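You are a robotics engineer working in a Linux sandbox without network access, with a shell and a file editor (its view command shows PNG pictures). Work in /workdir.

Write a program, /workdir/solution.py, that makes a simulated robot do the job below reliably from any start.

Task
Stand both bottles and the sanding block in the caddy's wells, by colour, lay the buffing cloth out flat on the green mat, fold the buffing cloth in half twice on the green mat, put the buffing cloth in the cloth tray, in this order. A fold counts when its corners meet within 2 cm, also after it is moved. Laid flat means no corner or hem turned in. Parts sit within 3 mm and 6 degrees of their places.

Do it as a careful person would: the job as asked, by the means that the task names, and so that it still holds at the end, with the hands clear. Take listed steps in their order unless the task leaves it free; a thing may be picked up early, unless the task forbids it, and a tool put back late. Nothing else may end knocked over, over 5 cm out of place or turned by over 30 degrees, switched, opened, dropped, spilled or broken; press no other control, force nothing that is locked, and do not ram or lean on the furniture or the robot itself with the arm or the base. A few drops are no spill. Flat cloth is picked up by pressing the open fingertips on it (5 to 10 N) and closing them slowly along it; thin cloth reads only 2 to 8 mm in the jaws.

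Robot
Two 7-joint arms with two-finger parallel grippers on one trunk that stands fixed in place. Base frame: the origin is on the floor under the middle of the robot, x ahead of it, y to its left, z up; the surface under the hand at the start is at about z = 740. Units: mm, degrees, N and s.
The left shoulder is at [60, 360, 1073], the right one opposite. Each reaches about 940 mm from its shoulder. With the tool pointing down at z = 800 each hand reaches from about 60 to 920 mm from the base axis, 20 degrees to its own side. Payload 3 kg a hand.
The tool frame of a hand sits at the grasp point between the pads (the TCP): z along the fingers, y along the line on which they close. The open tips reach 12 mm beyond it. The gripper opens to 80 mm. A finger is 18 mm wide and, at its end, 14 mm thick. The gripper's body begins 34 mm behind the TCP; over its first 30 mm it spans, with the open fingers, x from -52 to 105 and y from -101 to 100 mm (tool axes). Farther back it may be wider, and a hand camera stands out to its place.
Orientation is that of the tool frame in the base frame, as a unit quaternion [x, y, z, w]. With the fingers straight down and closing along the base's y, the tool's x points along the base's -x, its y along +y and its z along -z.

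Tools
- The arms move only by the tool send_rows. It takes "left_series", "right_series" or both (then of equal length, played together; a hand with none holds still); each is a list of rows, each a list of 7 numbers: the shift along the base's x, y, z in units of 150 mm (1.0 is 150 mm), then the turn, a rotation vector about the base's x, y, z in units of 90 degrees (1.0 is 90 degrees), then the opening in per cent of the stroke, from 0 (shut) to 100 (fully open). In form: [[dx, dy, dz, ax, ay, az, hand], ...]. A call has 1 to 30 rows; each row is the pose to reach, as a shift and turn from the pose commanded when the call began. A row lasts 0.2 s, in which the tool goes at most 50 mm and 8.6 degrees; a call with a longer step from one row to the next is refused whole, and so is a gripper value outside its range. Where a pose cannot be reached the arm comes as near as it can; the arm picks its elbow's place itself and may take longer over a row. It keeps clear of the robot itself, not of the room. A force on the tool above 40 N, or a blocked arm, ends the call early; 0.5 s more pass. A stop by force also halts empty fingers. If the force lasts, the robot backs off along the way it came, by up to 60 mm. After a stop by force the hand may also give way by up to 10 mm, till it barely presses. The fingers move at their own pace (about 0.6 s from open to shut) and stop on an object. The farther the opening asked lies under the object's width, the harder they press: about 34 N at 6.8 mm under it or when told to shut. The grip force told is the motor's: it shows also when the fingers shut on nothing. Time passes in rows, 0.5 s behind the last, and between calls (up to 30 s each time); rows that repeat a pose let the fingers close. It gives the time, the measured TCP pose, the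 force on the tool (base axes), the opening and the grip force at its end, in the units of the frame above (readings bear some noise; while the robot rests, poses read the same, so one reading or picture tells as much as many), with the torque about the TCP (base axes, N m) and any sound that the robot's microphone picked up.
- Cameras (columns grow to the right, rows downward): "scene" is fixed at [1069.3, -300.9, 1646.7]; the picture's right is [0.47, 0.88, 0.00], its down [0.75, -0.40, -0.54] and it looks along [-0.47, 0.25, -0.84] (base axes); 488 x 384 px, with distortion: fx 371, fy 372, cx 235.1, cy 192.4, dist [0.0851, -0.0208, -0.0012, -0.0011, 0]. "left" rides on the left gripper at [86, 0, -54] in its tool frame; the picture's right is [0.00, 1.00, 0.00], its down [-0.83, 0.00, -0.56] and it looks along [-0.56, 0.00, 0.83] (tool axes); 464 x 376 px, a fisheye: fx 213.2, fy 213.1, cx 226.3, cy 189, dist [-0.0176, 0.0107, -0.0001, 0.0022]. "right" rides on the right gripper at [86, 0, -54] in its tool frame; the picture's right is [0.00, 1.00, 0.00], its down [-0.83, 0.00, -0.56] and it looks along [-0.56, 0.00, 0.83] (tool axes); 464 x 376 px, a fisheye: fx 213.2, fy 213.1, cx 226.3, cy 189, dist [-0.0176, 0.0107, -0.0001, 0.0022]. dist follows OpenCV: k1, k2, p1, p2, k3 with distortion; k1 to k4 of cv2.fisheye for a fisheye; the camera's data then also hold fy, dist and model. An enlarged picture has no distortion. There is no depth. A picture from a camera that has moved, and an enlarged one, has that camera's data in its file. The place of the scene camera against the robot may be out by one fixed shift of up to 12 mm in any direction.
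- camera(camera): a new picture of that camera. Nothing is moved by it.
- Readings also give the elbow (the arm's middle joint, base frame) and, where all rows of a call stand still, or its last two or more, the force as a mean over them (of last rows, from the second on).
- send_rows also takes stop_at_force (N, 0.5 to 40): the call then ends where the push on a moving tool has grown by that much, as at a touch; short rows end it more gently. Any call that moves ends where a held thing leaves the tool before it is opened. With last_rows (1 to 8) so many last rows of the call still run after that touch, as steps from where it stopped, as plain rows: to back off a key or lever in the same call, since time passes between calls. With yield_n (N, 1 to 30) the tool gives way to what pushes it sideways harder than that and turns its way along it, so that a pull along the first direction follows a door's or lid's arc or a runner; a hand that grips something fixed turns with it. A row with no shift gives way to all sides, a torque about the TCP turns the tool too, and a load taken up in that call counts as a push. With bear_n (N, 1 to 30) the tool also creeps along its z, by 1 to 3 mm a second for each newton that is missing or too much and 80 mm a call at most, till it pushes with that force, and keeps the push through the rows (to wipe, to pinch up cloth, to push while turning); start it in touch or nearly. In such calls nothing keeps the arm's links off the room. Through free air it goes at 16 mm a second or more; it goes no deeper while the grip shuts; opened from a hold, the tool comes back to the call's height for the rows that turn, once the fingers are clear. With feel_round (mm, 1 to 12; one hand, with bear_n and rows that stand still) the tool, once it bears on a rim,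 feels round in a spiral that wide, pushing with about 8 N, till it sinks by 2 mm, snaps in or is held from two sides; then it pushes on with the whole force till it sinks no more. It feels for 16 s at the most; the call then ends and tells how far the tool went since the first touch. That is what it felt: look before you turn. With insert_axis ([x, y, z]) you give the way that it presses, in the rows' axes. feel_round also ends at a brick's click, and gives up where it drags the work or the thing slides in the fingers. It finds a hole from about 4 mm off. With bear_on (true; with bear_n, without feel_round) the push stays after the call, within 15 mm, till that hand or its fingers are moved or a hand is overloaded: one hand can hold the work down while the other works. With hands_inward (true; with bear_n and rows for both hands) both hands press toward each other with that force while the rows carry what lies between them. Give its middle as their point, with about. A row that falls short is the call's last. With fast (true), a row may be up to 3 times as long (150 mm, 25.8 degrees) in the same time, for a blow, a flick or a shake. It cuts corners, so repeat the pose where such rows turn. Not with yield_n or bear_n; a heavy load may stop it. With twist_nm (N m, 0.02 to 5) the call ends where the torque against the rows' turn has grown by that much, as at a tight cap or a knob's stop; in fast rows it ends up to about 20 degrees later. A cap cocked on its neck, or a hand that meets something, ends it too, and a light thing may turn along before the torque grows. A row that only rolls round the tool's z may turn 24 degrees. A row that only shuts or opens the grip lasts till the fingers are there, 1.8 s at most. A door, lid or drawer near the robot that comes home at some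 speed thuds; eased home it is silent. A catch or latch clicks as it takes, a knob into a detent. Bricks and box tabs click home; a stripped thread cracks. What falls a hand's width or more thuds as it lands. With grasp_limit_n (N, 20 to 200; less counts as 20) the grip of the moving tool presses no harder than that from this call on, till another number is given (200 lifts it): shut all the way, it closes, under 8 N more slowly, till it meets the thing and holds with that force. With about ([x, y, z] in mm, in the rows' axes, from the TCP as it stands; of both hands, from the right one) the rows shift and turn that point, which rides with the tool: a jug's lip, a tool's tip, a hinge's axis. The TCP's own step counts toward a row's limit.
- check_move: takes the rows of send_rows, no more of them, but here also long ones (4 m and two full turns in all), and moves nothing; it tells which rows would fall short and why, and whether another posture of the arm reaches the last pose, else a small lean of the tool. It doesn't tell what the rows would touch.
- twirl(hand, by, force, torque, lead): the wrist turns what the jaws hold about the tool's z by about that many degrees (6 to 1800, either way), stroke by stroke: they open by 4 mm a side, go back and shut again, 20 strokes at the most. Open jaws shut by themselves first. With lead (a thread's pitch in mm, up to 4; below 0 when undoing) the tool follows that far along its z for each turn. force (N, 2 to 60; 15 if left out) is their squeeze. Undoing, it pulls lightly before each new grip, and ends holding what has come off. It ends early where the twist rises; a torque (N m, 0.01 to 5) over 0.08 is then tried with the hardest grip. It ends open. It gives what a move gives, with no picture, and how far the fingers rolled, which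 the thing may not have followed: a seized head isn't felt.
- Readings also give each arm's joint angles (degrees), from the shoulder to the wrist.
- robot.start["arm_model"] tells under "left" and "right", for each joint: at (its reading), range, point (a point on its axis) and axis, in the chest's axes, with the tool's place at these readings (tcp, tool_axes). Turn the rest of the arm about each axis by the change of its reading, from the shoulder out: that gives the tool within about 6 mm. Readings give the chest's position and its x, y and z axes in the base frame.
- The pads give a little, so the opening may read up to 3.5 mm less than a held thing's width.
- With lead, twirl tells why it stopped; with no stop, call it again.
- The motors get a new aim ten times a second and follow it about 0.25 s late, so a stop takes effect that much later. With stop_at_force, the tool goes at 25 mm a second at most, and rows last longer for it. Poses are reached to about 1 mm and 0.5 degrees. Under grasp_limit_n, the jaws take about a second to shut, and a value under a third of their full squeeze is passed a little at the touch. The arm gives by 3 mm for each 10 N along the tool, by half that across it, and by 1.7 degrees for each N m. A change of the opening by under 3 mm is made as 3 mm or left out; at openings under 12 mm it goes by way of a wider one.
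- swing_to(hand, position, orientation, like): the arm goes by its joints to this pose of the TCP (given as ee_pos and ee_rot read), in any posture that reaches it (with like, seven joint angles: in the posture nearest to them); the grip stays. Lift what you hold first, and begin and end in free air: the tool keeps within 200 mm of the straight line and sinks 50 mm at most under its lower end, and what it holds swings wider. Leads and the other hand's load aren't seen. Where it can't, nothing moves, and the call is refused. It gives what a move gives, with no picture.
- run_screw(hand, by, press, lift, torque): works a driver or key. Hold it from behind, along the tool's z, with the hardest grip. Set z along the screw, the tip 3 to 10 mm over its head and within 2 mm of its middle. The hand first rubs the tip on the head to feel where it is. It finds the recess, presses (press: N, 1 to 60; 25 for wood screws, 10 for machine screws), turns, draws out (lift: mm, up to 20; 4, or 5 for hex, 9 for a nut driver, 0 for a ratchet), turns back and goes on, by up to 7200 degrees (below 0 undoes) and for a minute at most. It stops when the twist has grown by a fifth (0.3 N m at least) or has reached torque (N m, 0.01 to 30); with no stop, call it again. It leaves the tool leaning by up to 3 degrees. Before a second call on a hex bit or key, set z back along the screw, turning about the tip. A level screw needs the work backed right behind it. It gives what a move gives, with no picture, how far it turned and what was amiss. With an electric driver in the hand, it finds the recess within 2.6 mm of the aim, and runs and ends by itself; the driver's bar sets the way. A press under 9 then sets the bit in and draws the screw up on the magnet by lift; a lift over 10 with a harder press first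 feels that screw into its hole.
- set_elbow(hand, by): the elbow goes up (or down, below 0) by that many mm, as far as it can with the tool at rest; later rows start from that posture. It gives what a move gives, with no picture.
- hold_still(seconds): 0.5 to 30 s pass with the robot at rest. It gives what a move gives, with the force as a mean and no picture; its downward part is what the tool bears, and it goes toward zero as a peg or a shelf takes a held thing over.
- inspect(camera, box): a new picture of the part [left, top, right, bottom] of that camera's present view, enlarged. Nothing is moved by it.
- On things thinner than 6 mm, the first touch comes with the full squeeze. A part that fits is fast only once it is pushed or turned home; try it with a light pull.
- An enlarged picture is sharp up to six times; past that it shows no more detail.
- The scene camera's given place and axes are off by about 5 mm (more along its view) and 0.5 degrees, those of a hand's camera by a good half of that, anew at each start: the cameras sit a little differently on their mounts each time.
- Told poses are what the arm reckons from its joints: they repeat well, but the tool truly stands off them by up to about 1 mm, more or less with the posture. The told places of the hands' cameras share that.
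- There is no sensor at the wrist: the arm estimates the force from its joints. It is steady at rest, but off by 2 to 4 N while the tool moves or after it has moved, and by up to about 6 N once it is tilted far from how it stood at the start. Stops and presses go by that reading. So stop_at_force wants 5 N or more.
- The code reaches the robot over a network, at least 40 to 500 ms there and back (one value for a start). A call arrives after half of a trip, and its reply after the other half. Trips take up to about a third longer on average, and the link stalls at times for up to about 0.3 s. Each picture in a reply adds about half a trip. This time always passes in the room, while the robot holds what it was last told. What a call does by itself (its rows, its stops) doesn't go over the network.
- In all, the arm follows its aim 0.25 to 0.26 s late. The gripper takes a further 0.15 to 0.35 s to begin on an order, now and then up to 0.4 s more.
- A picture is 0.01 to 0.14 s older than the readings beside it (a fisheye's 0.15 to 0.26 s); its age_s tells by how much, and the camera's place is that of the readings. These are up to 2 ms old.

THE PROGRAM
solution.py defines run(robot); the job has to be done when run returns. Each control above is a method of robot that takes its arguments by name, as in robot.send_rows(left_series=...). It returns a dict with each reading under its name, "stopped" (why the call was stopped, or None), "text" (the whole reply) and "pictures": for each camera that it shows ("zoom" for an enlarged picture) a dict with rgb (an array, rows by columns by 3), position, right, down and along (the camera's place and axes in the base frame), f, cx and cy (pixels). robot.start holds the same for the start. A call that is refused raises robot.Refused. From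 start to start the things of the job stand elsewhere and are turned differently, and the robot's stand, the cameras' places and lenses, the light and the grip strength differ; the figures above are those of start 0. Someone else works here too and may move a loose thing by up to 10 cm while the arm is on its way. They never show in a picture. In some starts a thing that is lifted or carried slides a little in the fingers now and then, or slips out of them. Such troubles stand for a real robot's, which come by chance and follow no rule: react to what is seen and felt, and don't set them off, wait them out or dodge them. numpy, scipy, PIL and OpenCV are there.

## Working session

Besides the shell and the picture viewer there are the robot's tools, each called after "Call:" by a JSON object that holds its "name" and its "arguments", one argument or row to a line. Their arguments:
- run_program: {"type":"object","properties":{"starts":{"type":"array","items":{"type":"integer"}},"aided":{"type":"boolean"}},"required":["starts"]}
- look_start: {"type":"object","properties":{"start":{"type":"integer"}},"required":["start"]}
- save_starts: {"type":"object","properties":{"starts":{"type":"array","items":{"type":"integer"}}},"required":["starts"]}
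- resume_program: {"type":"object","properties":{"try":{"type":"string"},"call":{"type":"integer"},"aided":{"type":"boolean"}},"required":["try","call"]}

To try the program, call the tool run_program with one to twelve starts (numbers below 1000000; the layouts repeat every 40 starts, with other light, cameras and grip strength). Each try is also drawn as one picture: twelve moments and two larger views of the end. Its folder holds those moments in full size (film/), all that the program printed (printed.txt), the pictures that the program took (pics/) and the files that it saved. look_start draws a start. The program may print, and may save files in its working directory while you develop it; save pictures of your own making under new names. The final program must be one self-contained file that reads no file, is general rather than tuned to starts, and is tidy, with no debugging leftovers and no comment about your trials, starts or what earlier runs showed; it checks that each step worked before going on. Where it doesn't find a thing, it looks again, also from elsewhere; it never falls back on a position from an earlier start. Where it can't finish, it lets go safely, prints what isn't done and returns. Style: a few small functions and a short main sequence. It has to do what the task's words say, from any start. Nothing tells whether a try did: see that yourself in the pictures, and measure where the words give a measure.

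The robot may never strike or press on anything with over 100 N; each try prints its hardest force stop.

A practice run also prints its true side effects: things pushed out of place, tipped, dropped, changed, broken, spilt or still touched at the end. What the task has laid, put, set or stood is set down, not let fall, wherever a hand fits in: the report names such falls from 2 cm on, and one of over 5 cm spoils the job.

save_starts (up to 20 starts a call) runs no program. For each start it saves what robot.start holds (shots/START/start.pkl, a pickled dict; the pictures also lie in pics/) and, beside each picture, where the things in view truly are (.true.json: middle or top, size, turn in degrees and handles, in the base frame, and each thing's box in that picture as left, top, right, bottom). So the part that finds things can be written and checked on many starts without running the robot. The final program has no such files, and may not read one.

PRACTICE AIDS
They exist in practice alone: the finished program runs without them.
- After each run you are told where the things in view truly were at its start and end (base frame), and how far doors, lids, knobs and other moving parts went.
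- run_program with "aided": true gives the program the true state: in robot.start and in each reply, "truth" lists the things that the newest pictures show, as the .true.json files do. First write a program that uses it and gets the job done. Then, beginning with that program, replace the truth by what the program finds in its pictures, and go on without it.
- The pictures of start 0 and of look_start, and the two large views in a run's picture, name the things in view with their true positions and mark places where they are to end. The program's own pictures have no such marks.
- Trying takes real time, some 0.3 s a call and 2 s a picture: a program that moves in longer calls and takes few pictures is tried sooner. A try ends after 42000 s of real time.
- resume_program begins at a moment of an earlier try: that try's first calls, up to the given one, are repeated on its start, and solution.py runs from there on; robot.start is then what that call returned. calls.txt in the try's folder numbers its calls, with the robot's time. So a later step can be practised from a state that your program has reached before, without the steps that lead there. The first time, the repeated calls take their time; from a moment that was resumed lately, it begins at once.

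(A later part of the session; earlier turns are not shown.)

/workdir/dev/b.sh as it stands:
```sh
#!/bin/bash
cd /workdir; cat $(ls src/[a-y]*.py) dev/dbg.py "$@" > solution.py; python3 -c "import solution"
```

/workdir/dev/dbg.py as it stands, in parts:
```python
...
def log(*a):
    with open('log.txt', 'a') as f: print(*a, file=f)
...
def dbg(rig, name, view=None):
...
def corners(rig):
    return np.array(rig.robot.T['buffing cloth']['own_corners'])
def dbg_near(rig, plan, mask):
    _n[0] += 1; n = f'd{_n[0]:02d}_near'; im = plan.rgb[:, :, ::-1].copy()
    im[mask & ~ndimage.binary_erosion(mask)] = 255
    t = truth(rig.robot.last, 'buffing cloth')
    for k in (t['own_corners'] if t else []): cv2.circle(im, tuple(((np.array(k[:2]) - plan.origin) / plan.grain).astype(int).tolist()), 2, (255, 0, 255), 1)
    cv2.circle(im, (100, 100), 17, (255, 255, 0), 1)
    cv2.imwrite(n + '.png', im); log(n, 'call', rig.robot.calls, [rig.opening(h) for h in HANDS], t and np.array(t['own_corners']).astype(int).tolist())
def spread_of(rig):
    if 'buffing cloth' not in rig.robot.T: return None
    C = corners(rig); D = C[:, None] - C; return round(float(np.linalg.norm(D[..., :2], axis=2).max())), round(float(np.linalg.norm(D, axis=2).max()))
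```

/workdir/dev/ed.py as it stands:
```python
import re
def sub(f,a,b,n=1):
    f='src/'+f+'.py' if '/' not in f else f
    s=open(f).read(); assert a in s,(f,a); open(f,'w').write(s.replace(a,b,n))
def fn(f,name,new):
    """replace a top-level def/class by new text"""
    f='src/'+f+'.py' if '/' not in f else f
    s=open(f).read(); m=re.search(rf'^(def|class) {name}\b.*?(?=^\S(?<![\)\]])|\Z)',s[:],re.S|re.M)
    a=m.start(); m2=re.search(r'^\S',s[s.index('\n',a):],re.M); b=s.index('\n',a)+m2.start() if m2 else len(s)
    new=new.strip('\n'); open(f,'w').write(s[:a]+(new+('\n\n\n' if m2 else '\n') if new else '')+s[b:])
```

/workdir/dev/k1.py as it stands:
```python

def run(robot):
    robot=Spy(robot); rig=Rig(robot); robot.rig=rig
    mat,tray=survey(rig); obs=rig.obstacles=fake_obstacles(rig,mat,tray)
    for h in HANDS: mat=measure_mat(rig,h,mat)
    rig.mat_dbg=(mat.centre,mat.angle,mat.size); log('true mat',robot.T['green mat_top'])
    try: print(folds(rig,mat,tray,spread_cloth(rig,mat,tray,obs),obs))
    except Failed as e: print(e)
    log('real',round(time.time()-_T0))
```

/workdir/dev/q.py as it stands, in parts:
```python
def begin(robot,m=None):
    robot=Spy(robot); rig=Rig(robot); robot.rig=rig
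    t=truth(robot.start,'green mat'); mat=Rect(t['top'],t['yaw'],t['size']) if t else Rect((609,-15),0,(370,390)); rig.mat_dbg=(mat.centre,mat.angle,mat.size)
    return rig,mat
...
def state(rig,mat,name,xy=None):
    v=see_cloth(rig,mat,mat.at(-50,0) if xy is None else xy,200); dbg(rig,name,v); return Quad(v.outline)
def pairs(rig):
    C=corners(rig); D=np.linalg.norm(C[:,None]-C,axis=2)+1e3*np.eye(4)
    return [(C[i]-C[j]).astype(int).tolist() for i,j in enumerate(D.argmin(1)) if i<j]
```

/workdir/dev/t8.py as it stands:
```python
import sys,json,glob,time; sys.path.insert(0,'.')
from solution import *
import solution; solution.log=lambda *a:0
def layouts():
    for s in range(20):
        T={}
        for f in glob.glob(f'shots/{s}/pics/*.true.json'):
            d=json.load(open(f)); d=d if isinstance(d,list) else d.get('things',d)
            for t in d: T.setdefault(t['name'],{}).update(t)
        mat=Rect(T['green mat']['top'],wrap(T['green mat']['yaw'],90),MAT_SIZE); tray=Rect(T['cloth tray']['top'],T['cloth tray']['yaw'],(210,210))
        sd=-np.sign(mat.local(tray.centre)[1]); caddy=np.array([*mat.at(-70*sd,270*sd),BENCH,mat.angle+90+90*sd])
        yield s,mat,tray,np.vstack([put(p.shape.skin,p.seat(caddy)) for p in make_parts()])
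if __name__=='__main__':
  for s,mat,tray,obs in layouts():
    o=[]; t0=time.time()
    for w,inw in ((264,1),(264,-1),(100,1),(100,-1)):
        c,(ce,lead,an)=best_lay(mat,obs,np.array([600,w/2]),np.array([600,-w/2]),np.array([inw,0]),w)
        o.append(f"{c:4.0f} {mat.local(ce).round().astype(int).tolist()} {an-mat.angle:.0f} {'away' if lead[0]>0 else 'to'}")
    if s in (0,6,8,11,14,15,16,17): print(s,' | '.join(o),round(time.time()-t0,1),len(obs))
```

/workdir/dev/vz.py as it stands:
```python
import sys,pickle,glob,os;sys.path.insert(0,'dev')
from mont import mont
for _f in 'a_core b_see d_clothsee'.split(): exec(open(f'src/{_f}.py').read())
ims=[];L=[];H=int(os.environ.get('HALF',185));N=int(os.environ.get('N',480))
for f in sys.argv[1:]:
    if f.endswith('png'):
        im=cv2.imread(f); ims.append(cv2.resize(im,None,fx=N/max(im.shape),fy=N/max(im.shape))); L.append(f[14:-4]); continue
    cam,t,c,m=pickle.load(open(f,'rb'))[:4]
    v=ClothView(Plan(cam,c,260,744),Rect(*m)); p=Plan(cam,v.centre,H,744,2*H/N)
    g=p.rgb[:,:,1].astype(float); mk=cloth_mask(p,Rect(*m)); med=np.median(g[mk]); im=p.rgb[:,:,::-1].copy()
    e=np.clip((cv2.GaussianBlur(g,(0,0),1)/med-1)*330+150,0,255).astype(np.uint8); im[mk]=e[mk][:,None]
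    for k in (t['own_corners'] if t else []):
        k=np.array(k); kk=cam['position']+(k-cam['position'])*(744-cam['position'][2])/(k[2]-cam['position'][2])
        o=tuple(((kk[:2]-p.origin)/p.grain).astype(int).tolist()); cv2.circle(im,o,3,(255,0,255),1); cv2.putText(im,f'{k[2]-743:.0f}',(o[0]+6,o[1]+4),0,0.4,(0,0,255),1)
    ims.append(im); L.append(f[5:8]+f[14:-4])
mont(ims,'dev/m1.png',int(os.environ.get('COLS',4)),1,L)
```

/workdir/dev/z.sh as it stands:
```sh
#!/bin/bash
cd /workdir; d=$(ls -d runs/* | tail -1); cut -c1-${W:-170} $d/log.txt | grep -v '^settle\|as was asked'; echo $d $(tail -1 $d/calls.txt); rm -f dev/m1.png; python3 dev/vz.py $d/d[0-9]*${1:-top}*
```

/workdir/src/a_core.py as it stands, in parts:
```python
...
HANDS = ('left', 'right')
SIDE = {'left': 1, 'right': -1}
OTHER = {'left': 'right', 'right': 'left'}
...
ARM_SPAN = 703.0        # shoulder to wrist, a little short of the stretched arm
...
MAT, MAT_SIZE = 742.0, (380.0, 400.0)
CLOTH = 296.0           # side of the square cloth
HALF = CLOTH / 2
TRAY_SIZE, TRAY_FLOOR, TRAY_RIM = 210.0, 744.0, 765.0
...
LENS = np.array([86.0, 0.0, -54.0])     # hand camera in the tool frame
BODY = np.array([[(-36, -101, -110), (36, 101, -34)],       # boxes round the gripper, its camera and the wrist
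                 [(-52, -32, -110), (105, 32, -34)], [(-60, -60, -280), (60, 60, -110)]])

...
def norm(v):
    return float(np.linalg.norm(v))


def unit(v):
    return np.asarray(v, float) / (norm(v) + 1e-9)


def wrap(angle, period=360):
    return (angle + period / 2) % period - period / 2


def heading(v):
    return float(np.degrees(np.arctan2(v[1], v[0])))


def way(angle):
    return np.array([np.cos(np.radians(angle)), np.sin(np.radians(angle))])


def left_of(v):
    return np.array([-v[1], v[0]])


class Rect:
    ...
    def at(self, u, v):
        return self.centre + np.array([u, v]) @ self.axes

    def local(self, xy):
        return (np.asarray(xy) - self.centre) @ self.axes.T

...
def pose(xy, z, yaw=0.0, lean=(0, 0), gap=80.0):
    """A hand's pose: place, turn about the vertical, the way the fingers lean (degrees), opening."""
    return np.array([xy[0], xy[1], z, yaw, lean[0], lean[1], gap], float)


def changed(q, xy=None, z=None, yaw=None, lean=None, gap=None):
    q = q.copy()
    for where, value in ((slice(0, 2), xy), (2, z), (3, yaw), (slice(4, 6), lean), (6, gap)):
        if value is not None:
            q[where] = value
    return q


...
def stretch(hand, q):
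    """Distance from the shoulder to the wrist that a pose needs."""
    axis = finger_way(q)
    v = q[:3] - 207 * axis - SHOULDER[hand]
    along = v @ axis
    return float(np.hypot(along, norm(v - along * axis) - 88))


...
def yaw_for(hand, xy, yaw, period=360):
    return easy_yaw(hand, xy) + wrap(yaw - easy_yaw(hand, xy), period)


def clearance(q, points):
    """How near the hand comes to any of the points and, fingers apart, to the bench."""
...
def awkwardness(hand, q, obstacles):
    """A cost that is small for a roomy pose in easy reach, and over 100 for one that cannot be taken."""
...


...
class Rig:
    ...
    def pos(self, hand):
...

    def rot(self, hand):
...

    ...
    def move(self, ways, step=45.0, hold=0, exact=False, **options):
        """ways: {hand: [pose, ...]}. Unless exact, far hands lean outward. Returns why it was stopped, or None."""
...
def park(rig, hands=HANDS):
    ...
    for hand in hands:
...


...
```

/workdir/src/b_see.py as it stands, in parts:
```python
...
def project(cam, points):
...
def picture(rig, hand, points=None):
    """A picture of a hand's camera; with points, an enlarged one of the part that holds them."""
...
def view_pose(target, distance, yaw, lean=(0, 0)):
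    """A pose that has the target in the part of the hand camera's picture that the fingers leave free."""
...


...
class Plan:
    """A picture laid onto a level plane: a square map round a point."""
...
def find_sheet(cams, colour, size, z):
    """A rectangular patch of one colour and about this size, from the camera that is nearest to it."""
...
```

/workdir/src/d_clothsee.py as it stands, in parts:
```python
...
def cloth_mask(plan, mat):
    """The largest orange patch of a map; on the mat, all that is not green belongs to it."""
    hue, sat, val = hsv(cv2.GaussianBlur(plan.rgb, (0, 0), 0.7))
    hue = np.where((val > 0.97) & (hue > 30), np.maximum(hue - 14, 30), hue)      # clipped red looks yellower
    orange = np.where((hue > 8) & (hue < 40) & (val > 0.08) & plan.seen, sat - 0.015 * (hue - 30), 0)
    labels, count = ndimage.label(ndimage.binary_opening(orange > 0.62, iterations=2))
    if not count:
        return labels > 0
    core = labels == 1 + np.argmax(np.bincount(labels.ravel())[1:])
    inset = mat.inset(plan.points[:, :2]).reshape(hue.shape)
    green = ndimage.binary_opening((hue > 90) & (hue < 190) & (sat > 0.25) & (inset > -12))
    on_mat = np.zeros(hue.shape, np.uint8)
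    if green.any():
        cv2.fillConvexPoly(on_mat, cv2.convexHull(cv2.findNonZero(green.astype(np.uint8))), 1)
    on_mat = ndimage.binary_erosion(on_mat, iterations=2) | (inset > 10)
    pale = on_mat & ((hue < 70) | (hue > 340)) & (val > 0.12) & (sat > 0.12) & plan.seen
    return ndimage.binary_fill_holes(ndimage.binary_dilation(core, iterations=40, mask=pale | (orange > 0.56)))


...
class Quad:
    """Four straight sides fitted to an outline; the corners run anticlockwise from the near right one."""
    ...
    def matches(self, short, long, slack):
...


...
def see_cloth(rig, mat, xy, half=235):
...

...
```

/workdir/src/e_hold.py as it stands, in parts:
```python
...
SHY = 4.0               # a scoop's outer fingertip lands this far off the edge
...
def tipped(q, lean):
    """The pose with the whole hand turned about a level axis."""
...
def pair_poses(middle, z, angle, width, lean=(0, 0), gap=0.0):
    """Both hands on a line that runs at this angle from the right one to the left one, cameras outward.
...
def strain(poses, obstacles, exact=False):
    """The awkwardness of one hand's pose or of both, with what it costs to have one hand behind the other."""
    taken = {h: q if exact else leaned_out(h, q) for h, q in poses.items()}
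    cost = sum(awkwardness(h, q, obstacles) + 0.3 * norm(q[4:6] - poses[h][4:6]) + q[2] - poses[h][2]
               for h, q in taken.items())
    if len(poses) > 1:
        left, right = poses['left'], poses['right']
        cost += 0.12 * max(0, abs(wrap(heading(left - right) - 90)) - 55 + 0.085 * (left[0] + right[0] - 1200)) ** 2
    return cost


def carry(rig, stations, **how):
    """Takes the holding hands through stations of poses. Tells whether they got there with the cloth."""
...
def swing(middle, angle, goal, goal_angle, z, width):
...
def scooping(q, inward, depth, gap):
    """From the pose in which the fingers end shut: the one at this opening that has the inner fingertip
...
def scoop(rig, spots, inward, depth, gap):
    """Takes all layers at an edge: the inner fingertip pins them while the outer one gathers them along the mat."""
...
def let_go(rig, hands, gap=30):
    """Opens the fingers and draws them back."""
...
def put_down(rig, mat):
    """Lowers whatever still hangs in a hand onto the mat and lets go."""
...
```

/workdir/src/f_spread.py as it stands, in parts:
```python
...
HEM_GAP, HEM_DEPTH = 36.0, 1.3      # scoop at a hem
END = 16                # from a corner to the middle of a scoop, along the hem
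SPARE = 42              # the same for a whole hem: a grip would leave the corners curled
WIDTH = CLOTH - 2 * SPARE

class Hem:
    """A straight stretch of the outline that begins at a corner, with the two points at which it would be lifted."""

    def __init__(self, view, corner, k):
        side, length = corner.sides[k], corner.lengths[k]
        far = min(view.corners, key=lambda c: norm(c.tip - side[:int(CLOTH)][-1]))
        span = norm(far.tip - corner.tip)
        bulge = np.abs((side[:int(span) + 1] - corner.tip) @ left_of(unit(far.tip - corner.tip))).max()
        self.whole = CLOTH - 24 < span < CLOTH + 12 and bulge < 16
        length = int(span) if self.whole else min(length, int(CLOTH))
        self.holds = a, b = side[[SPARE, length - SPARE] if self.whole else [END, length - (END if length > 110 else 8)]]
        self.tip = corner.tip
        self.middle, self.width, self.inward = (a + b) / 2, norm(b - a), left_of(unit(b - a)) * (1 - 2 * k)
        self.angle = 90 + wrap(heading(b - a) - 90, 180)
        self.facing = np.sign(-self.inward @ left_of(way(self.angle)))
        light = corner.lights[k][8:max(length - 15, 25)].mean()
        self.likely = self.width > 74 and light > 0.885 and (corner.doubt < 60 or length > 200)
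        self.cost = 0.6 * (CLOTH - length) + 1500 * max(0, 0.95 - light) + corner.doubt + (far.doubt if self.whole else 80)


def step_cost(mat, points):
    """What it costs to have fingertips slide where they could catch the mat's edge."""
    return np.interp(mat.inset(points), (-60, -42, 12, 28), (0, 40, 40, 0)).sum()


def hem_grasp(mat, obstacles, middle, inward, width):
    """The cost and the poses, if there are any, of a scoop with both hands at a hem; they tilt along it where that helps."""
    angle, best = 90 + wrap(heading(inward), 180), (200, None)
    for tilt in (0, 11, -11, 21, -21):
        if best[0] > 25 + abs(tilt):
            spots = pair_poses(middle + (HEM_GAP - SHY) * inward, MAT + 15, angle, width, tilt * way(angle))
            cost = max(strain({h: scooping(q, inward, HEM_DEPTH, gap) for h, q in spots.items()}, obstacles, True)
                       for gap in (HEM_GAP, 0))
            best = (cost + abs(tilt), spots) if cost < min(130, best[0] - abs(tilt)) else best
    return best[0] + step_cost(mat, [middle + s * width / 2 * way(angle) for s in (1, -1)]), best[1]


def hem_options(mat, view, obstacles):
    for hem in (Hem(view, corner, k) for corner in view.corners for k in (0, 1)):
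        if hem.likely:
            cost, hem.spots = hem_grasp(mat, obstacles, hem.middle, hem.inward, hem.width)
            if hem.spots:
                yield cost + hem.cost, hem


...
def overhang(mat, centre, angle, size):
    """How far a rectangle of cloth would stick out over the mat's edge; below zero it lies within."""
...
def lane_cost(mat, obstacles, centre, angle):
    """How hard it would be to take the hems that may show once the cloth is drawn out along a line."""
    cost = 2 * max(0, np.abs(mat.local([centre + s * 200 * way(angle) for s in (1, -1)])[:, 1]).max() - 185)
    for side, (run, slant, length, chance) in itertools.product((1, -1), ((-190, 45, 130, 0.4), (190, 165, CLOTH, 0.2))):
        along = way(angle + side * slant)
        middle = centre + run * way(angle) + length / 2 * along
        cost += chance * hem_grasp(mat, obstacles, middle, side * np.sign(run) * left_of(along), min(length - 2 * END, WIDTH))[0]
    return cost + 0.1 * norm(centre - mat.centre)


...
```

```bash
cd /workdir && python3 - <<'E'
import sys; sys.path.insert(0,'dev')
from ed import *
sub('d_clothsee',"ndimage.label(ndimage.binary_opening(orange > 0.62, iterations=2))","ndimage.label(ndimage.binary_closing(ndimage.binary_opening(orange > 0.62, iterations=2), iterations=5))")
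fn('f_spread','Hem','''class Hem:
    """A straight stretch of the outline that begins at a corner, with the two points at which it would be lifted.
    The side runs anticlockwise if sense is 1."""

    def __init__(self, side, sense, length, whole, cost):
        self.holds = a, b = side[[SPARE, length - SPARE] if whole else [END, length - (END if length > 110 else 8)]]
        self.tip, self.whole, self.cost, self.spots = side[0], whole, cost, None
        self.middle, self.width, self.inward = (a + b) / 2, norm(b - a), sense * left_of(unit(b - a))
        self.angle = 90 + wrap(heading(b - a) - 90, 180)
        self.facing = np.sign(-self.inward @ left_of(way(self.angle)))


def likely_hems(view, quad):
    """The sides of a cloth that is nearly open; else the straight edges that cast little shadow, unlike folds."""
    if quad.matches(CLOTH - 6, CLOTH - 6, 32):
        for i in range(4):
            a, b = quad.corners[i - 1], quad.corners[i]
            length = int(norm(b - a))
            side = view.outline[np.linalg.norm(np.linspace(a, b, length)[:, None] - view.outline, axis=2).argmin(1)]
            yield Hem(side, 1, length, True, 60 + 2 * (CLOTH - length + norm(side[0] - a) + norm(side[-1] - b)))
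    for corner, k in itertools.product(view.corners, (0, 1)):
        side = corner.sides[k]
        far = min(view.corners, key=lambda c: norm(c.tip - side[:int(CLOTH)][-1]))
        span = norm(far.tip - corner.tip)
        bulge = np.abs((side[:int(span) + 1] - corner.tip) @ left_of(unit(far.tip - corner.tip))).max()
        whole = CLOTH - 24 < span < CLOTH + 12 and bulge < 16
        length = int(span) if whole else min(corner.lengths[k], int(CLOTH))
        light = corner.lights[k][8:max(length - 15, 25)].mean()
        if length >= 100 and light > 0.885 and (corner.doubt < 60 or length > 200):
            cost = 0.6 * (CLOTH - length) + 1500 * max(0, 0.95 - light) + corner.doubt + (far.doubt if whole else 80)
            yield Hem(side, 1 - 2 * k, length, whole, cost)
''')
fn('f_spread','hem_options','''def hem_options(mat, view, obstacles):
    for hem in likely_hems(view, Quad(view.outline)):
        cost, hem.spots = hem_grasp(mat, obstacles, hem.middle, hem.inward, hem.width)
        if hem.spots:
            yield cost + hem.cost, hem
''')
sub('f_spread',"""    cost = 2 * max(0, np.abs(mat.local([centre + s * 200 * way(angle) for s in (1, -1)])[:, 1]).max() - 185)
""","""    cost = 2 * max(0, np.abs(mat.local([centre + s * 200 * way(angle) for s in (1, -1)])[:, 1]).max() - 185)
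    cost += 4 * max(0, 125 - np.linalg.norm(obstacles - [*(centre + 180 * way(angle)), MAT + 90], axis=1).min())
""")
E
cat > src/g_fold.py <<'E'


# ---------------------------------------------------------------- folding and stowing the cloth

LAYER = 2.0                         # thickness of the cloth as it lies
END_GAP, END_WIDTH = 36.0, 92.0     # scoop at the end of the once folded cloth
STACK_GAP = 54.0                    # scoop at the four corners of the twice folded cloth


def seen_near(rig, hand, mat, xy):
    """The points of cloth round a place on the mat, from that place, as the camera of a holding hand shows them."""
    plan = Plan(picture(rig, hand), xy, 70, MAT + 3, 0.7)
    mask = ndimage.binary_opening(cloth_mask(plan, mat), iterations=2)
    dbg_near(rig, plan, mask)
    return plan.points[mask.ravel(), :2] - xy


def corner_near(rig, hand, mat, xy, back, out):
    """The corner of the lying cloth near a place, whose two edges face these ways."""
    points = seen_near(rig, hand, mat, xy)
    if len(points) < 500:
        return xy
    points = points[np.linalg.norm(points - points[np.argmax(points @ (out + back))], axis=1) < 30]
    return xy + np.percentile(points @ back, 98) * back + np.percentile(points @ out, 99) * out


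def layer_missed(rig, hand, mat, xy):
    """Whether cloth still lies at a place from which all layers should have been lifted."""
    return (np.linalg.norm(seen_near(rig, hand, mat, xy), axis=1) < 16).sum() > 500


def zigzag(start, angle, steps):
    return [pair_poses(start + run * way(angle - 90), MAT + z, angle, WIDTH) for run, z in steps]


def reaching_pair(middle, z, angle):
    """Both hands one behind the other, tilted as far as the farther one needs it and lifted clear of the bench."""
    for tilt in range(0, 31, 2):
        poses = pair_poses(middle, z, angle, END_WIDTH, tilt * np.sign(way(angle)[0]) * way(angle))
        if all(stretch(h, q) < ARM_SPAN for h, q in poses.items()):
            break
    lift = max(0, 9 - min(map(body_height, poses.values())))
    return {h: changed(q, z=z + lift) for h, q in poses.items()}


def end_over_end(obstacles, right, left):
    """The cost, the hand at the corners, the poses to scoop and those to carry for the easier way to fold
    the once folded cloth, whose open side faces the robot and runs between these corners."""
    options = []
    for hand, a, b in (('right', left, right), ('left', right, left)):
        inward, across = unit(b - a), -left_of(unit(left - right))
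        angle, start = 90 + wrap(heading(-SIDE[hand] * across) - 90), a + (24 + END_WIDTH / 2) * across
        spots = pair_poses(start + (END_GAP - SHY) * inward, MAT + 17, angle, END_WIDTH)
        path = [reaching_pair(start + run * inward, MAT + z, angle)
                for run, z in ((50, 50), (95, 90), (HALF, 108), (200, 95), (norm(b - a) - 26, 48))]
        cost = (strain({h: scooping(q, inward, 2 * LAYER, END_GAP) for h, q in spots.items()}, obstacles, True)
                + strain(path[-1], obstacles, True))
        options.append((cost, hand, spots, path))
    return min(options, key=first)


def place_for_folds(mat, obstacles):
    """Where the open side of the once folded cloth is best laid: its middle and its angle."""
    def cost(start, angle):
        side = HALF * way(angle)
        return (sum(end_over_end(obstacles, start + (shift - 1) * side, start + (shift + 1) * side)[0] for shift in (-0.12, 0.12))
                + 6 * max(0, 26 + overhang(mat, start + HALF / 2 * way(angle - 90), angle, (CLOTH, HALF))))

    return min(((mat.at(-164 + 2.6 * abs(turn), v), mat.angle + 90 + turn)
                for turn in (0, 6, -6, 12, -12) for v in (0, 15, -15, 30, -30)), key=lambda place: cost(*place))


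def fold_once(rig, mat, sheet, start, angle):
    """Lifts the flat cloth by its near hem, lays half of it away from the robot and the other half back on top,
    onto the lower corners as they are seen."""
    (_, spots), middle = min(((hem_grasp(mat, rig.obstacles, m, unit(sheet.centre - m), WIDTH), m) for m in sheet.middles
                              if m[0] < sheet.centre[0] - 60), key=lambda o: o[0][0])
    inward = unit(sheet.centre - middle)
    facing = heading(inward) + 90
    lift = zigzag(middle, facing, [(60, 150)]) + swing(middle + 90 * inward, facing, start - 55 * way(angle - 90), angle, MAT + 315, WIDTH)
    if not (spots and scoop(rig, spots, inward, HEM_DEPTH, HEM_GAP) and carry(rig, lift, hold=5)
            and carry(rig, zigzag(start, angle, ((-55, 282), (232, 135), (180, 112), (120, 80))), step=22, hold=1)):
        return False
    for steps in ([(55, 66)], [(36, 36), (LANDING, 22)]):
        left, right = (corner_near(rig, h, mat, start + SIDE[h] * HALF * way(angle), way(angle + 90), SIDE[h] * way(angle))
                       for h in HANDS)
        log('  corners', left.round(), right.round(), ((left + right) / 2 - start).round())
        start, angle = (left + right) / 2, heading(left - right)
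        if not carry(rig, zigzag(start, angle, steps), step=15, hold=1):
            return False
    return True
LANDING = 16


def fold_again(rig, mat, strip):
    """Lays one end of the once folded cloth onto the other. Returns where the four corners meet, or None."""
    right, left = strip.corners[[0, 3]]
    cost, hand, spots, path = end_over_end(rig.obstacles, right, left)
    log('fold again', hand, round(cost), [round(p[hand][2] - MAT) for p in path])
    a, b = (left, right) if hand == 'right' else (right, left)
    inward, across = unit(b - a), -left_of(unit(left - right))
    if not (scoop(rig, spots, inward, 2 * LAYER, END_GAP) and carry(rig, path[:2], step=20, hold=1, exact=True)):
        return None
    if layer_missed(rig, hand, mat, a + 42 * inward + 22 * across):
        carry(rig, [path[0], {h: changed(q, xy=q[:2] - 14 * inward, z=MAT + 24) for h, q in spots.items()}], step=20, exact=True)
        return None
    if not carry(rig, path[2:], step=20, exact=True):
        return None
    let_go(rig, [OTHER[hand]], 24)
    park(rig, [OTHER[hand]])
    last = tipped(changed(spots[hand], xy=b - 17 * inward + 24 * across, z=MAT + 28), -15 * inward)
    return b if carry(rig, [{hand: last}], step=15, hold=1, exact=True) else None


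def tray_stations(hand, tray, side, obstacles):
    """The cost and the poses of the easiest way to lay the hanging cloth along a diagonal of the tray.
    side: the hand's yaw against the way in which it draws."""
    options = []
    for turn in (45, 135, 225, 315):
        lead = way(tray.angle + turn)
        q = pose(tray.centre, 0, yaw_for(hand, tray.centre, tray.angle + turn + side), gap=0)
        path = [changed(q, xy=q[:2] + run * lead, z=MAT + z) for run, z in ((-150, 245), (-114, 240), (-114, 195), (74, 28))]
        path[-1] = tipped(path[-1], -15 * lead)
        options.append((sum(strain({hand: p}, obstacles) for p in path), [{hand: p} for p in path]))
    return min(options, key=first)


def stow(rig, mat, tray, square, corner):
    """Takes the folded cloth by its four corners and lays it in the tray. Returns the tray as last seen, or None."""
    hand = 'left' if mat.local(tray.centre)[1] > 0 else 'right'
    tip = min(square.corners, key=lambda c: norm(c - corner))
    inward = unit(square.centre - tip)
    tip = tip + ((square.outline - tip) @ inward).min() * inward
    xy = tip + (STACK_GAP - SHY) * inward
    spot = min((pose(xy, MAT + 17, yaw_for(hand, xy, heading(inward) + turn), gap=0) for turn in (90, -90)),
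               key=lambda q: awkwardness(hand, scooping(q, inward, 4 * LAYER, STACK_GAP), rig.obstacles)
               + tray_stations(hand, tray, q[3] - heading(-inward), rig.obstacles)[0])
    lift = [{hand: changed(spot, xy=tip + run * inward, z=MAT + z)} for run, z in ((30, 26), (95, 90), (125, 165), (135, 240))]
    if not (scoop(rig, {hand: spot}, inward, STACK_DEPTH, STACK_GAP) and carry(rig, lift[1:2], step=20, hold=1)):
        return None
    if layer_missed(rig, hand, mat, tip + 45 * inward):
        carry(rig, lift[:1], step=20)
        return None
    if not carry(rig, lift[2:]):
        return None
    for _ in range(3):
        _, stations = tray_stations(hand, tray, spot[3] - heading(-inward), rig.obstacles)
        if not carry(rig, stations[:1], hold=2):
            return None
        seen = find_sheet([picture(rig, hand)], 'blue', TRAY_SIZE, TRAY_RIM - 6)
        log('  tray', tray.centre.round(), seen and seen.centre.round(), corners(rig).astype(int).tolist())
        if not seen or norm(seen.centre - tray.centre) + abs(wrap(seen.angle - tray.angle, 90)) < 14:
            break
        tray = seen
    return tray if carry(rig, stations[1:2], hold=3) and carry(rig, stations[2:], step=20) else None
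STACK_DEPTH = 7
E
python3 - <<'E'
import sys; sys.path.insert(0,'dev')
from ed import *
fn('dev/q.py','folds','''def rel(rig,a,b):
    """corner offsets (along a->b, across) from the first"""
    C=corners(rig); s=unit(b-a); t=-left_of(s)*np.sign(s[1]); o=C.mean(0)
    return [(round((c-o)[:2]@s),round((c-o)[:2]@t),round(c[2]-743)) for c in C]
def folds(rig,mat,tray,sheet,stage=0):
    res=[]
    if sheet is not None:
        start,angle=place_for_folds(mat,rig.obstacles); log('fold once',mat.local(start).round(),round(angle-mat.angle))
        if fold_once(rig,mat,sheet,start,angle): let_go(rig,HANDS)
        put_down(rig,mat)
    for k in range(3):
        strip=state(rig,mat,'top')
        if not strip.matches(150,294,24): return 'no strip',res
        log('  short',pairs(rig)); res.append([round(norm(p)) for p in pairs(rig)])
        c=fold_again(rig,mat,strip)
        put_down(rig,mat)
        if c is not None: break
    else: return 'missed',res
    for k in range(3):
        sq=state(rig,mat,'top'); res.append(spread_of(rig)); log('  short',rel(rig,strip.corners[0]+strip.corners[3]-c,c))
        if not sq.matches(150,150,25): return 'no square',res
        t=stow(rig,mat,tray,sq,c)
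        if t: let_go(rig,[h for h in HANDS if rig.aim[h][6]<1],40)
        put_down(rig,mat)
        if t: break
    v=see_cloth(rig,mat,t.centre if t else mat.centre,150); dbg(rig,'top',v); Quad(v.outline); res.append(spread_of(rig))
    return 'stowed' if t else 'not stowed',res
''')
E
dev/b.sh dev/q.py dev/k1.py; cat > dev/t11.py <<'E'
import sys; sys.path.insert(0,'dev')
from t8 import *
for s,mat,tray,obs in layouts():
    obs=np.vstack([obs,[[*tray.at(*p),TRAY_RIM] for t in np.linspace(-105,105,15) for e in (-105,105) for p in ((t,e),(e,t))]])
    t0=time.time(); st,an=place_for_folds(mat,obs); c,h,sp,path=end_over_end(obs,st-HALF*way(an),st+HALF*way(an))
    print(s,mat.centre.round(),round(mat.angle),mat.local(st).round(),round(an-mat.angle),round(c),h,round(path[-1][h][2]-MAT),round(norm(path[-1][h][4:6])),round(stretch(OTHER[h],sp[OTHER[h]])),round(min(clearance(q,obs) for q in path[-1].values())),round(time.time()-t0,1))
E
python3 dev/t11.py
```

```text
0 [609. -15.] 0 [-133.   -0.] 102 160 right 48 22 547 42 0.3
1 [676.  40.] 0 [-148.  -30.] 96 308 right 48 32 607 23 0.4
2 [634.  75.] 2 [-133.  -15.] 102 212 right 48 22 544 42 0.4
3 [650. -18.] 3 [-148.   15.] 96 226 right 48 28 579 31 0.3
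4 [695. -17.] -4 [-133.  -15.] 78 279 left 48 38 602 12 0.5
5 [686.  50.] -4 [-133.  -15.] 102 382 right 48 32 615 23 0.5
6 [ 748. -235.] -14 [-133.   30.] 78 897 left 48 36 614 -4 1.0
7 [705.  66.] 6 [-133.  -15.] 102 281 right 48 40 604 9 0.6
8 [728. 127.] 10 [-148.  -30.] 96 313 right 48 38 616 12 0.9
9 [695. 104.] 8 [-148.  -30.] 96 242 right 48 30 593 27 0.6
10 [627.  96.] -3 [-133.  -15.] 102 167 right 48 22 545 42 0.4
11 [698. 151.] -2 [-133.  -30.] 102 291 right 48 24 605 38 0.8
12 [680.   2.] 2 [-148.   -0.] 84 356 left 48 34 619 19 0.4
13 [638.  34.] -2 [-133.  -15.] 102 191 right 48 22 568 42 0.3
14 [709. 166.] -9 [-133.  -30.] 102 997 right 48 22 629 38 0.9
15 [724.  32.] 8 [-148.   -0.] 96 391 right 62 48 627 9 0.7
16 [739. 107.] 11 [-148.  -30.] 96 353 right 59 46 629 9 0.9
17 [ 688. -132.] -5 [-133.    0.] 78 183 left 48 22 576 27 0.7
18 [653.  34.] 7 [-133.   -0.] 102 159 right 48 24 554 38 0.3
19 [613.  19.] -1 [-133.  -15.] 102 159 right 48 22 547 42 0.3
```

```bash
cd /workdir && cat > dev/k7.py <<'E'

def run(robot):
    rig,mat=begin(robot); park(rig); ims=[]
    q=view_pose([600,60,1050],380,90,(0,70)); q[3]=90
    log(rig.move({'right':[q]},exact=True))
    for yaw in (0,-90):
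        log(rig.move({'left':[pose((600,60),1010,yaw,gap=36)]},hold=2))
        R=rig.rot('left'); P=rig.pos('left'); B=[P+R.apply(np.array(list(itertools.product(*b.T)),float)) for b in BODY]
        cam=picture(rig,'right',np.vstack(B+[P+[0,0,-20]])); im=np.ascontiguousarray(cam['rgb'][:,:,::-1]); im=cv2.resize(im,None,fx=900/max(im.shape),fy=900/max(im.shape)); k=im.shape[0]/cam['rgb'].shape[0]
        for b in B:
            uv=(project(cam,b)*k).astype(int).tolist()
            for i,j in itertools.combinations(range(8),2):
                if (i^j) in (1,2,4): cv2.line(im,uv[i],uv[j],(0,0,255),1)
        cv2.imwrite(f'd0{len(ims)}_b.png',im[::-1,::-1]); ims.append(im)
E
dev/b.sh dev/q.py dev/k7.py
```

```text
(no output)
```

Call:
{"name": "run_program", "arguments": {
  "starts": [16],
  "aided": true
}}

```text
start 16: the program ran to its end; ended at 20 s after 8 calls; force stops 0; side effects: none; picture: runs/089_start16/film.png
truly, at the start (base frame, mm): polish bottle middle [577.0, 442.0, 790.0], turned 43.0 degrees; sealant bottle middle [776.0, 553.0, 786.0], turned -138.0 degrees; sanding block middle [706.0, 540.0, 763.0], turned -161.0 degrees; buffing cloth middle [726.0, 51.0, 761.0], its own corners [[687.0, 90.0, 743.0], [637.0, 21.0, 757.0], [748.0, 90.0, 748.0], [761.0, 142.0, 745.0]], 20% lying open; green mat top [739.0, 107.0, 742.0], turned -79.0 degrees; cloth tray top [715.0, -262.0, 744.0], turned -65.0 degrees; blue test lead middle [530.0, 719.0, 742.0]; red test lead middle [549.0, 621.0, 742.0]
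truly, at the end (base frame, mm): polish bottle middle [577.0, 442.0, 790.0], turned 43.0 degrees; sealant bottle middle [776.0, 553.0, 786.0], turned -138.0 degrees; sanding block middle [706.0, 540.0, 763.0], turned -161.0 degrees; buffing cloth middle [726.0, 51.0, 761.0], its own corners [[687.0, 90.0, 743.0], [637.0, 21.0, 757.0], [748.0, 90.0, 748.0], [761.0, 142.0, 745.0]], 20% lying open; green mat top [739.0, 107.0, 742.0], turned -79.0 degrees; cloth tray top [715.0, -262.0, 744.0], turned -65.0 degrees; cloth tray middle [715.0, -262.0, 752.0], turned -65.0 degrees; polishing caddy middle [620.0, 359.0, 754.0], turned 11.0 degrees
```

```bash
cd /workdir && W=200 COLS=2 N=800 dev/z.sh _
```

```text
None
None
None
runs/089_start16 8 20.0 s inspect
```

View /workdir/dev/m1.png

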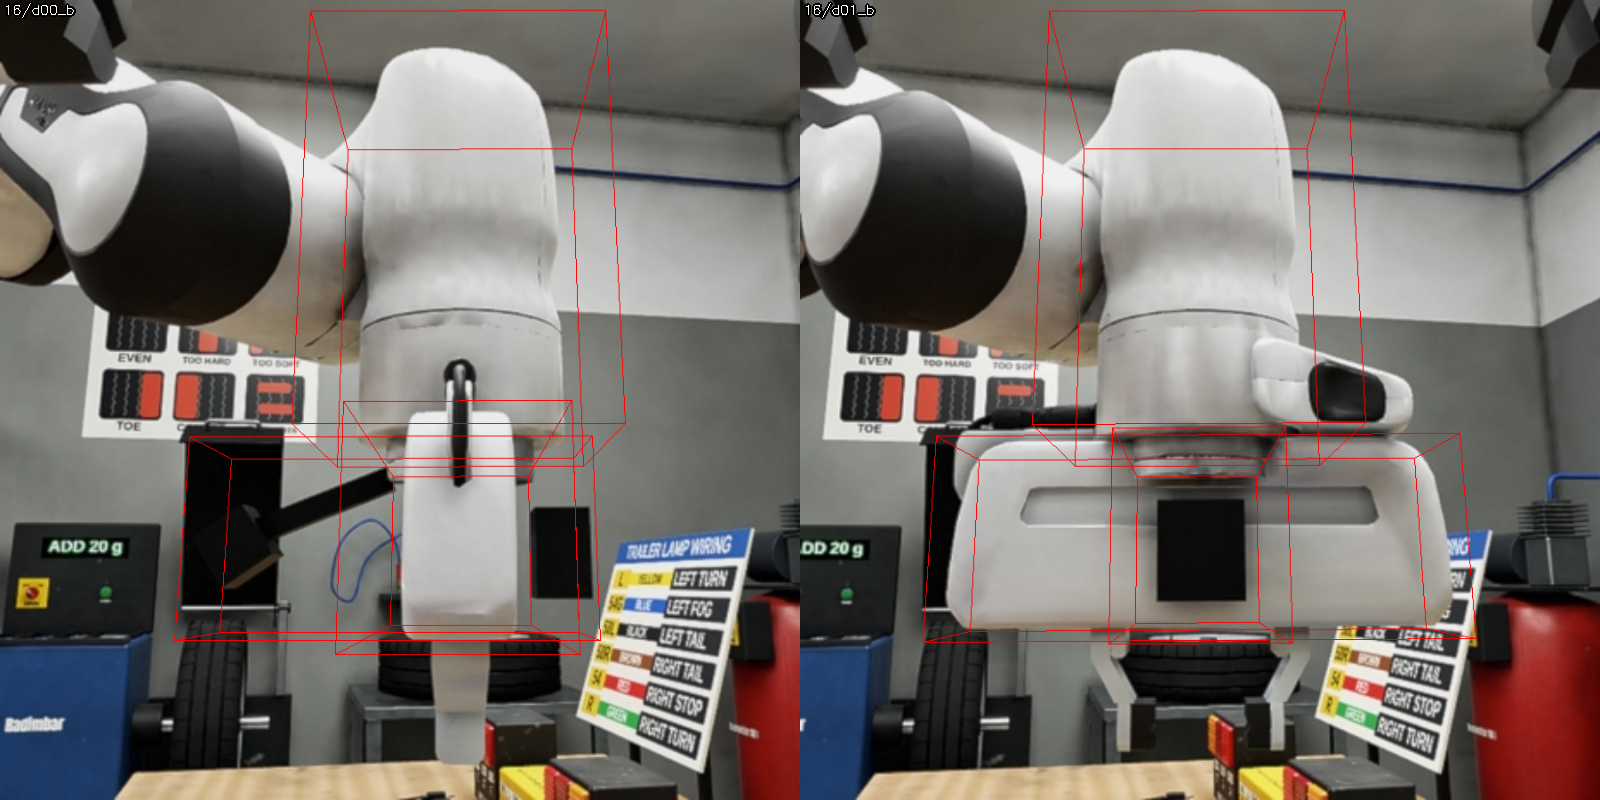

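```bash
cd /workdir && python3 - <<'E'
import sys; sys.path.insert(0,'dev')
from ed import *
sub('a_core',"[(-36, -101, -110), (36, 101, -34)]","[(-23, -102, -105), (23, 102, -34)]")
sub('a_core',"[(-52, -32, -110), (105, 32, -34)], [(-60, -60, -280), (60, 60, -110)]","[(-53, -24, -105), (105, 24, -49)], [(-62, -62, -280), (62, 62, -105)]")
sub('e_hold',"""        cost += 0.12 * max(0, abs(wrap(heading(left - right) - 90)) - 55 + 0.085 * (left[0] + right[0] - 1200)) ** 2
""","""        limit = 98 - 0.085 * (left[0] + right[0] - 1200) - 0.03 * (left[2] - MAT)
        cost += 0.16 * max(0, abs(wrap(heading(left - right) - 90)) + 28 - limit) ** 2
""")
sub('f_spread',"(0, 11, -11, 21, -21)","(0, 7, -7, 16, -16, 26, -26)")
E
dev/b.sh dev/q.py dev/k1.py; python3 dev/t11.py
```

```text
0 [609. -15.] 0 [-164.   15.] 90 88 right 48 22 553 50 0.3
1 [676.  40.] 0 [-148.  -30.] 96 159 right 48 32 607 36 0.4
2 [634.  75.] 2 [-133.  -15.] 102 74 right 48 22 544 51 0.3
3 [650. -18.] 3 [-133.   -0.] 78 115 left 48 26 583 48 0.3
4 [695. -17.] -4 [-148.  -15.] 84 168 left 48 34 608 32 0.5
5 [686.  50.] -4 [-133.    0.] 102 173 right 48 30 612 40 0.5
6 [ 748. -235.] -14 [-133.   30.] 78 628 left 48 36 614 1 1.0
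7 [705.  66.] 6 [-148.    0.] 96 142 right 48 32 605 36 0.6
8 [728. 127.] 10 [-148.  -30.] 96 162 right 48 38 616 24 0.9
9 [695. 104.] 8 [-148.  -30.] 96 116 right 48 30 593 40 0.6
10 [627.  96.] -3 [-133.  -15.] 102 72 right 48 22 545 51 0.4
11 [698. 151.] -2 [-133.  -30.] 102 134 right 48 24 605 37 0.8
12 [680.   2.] 2 [-148.  -15.] 84 193 left 48 32 615 36 0.4
13 [638.  34.] -2 [-133.  -15.] 102 84 right 48 22 568 51 0.3
14 [709. 166.] -9 [-133.  -30.] 102 769 right 48 22 629 37 0.9
15 [724.  32.] 8 [-148.   15.] 96 195 right 48 42 621 16 0.7
16 [739. 107.] 11 [-164.  -15.] 90 203 right 48 38 629 24 0.9
17 [ 688. -132.] -5 [-133.    0.] 78 78 left 48 22 576 34 0.6
18 [653.  34.] 7 [-164.   15.] 90 90 right 48 22 561 50 0.3
19 [613.  19.] -1 [-148.   -0.] 96 76 right 48 22 548 52 0.2
```

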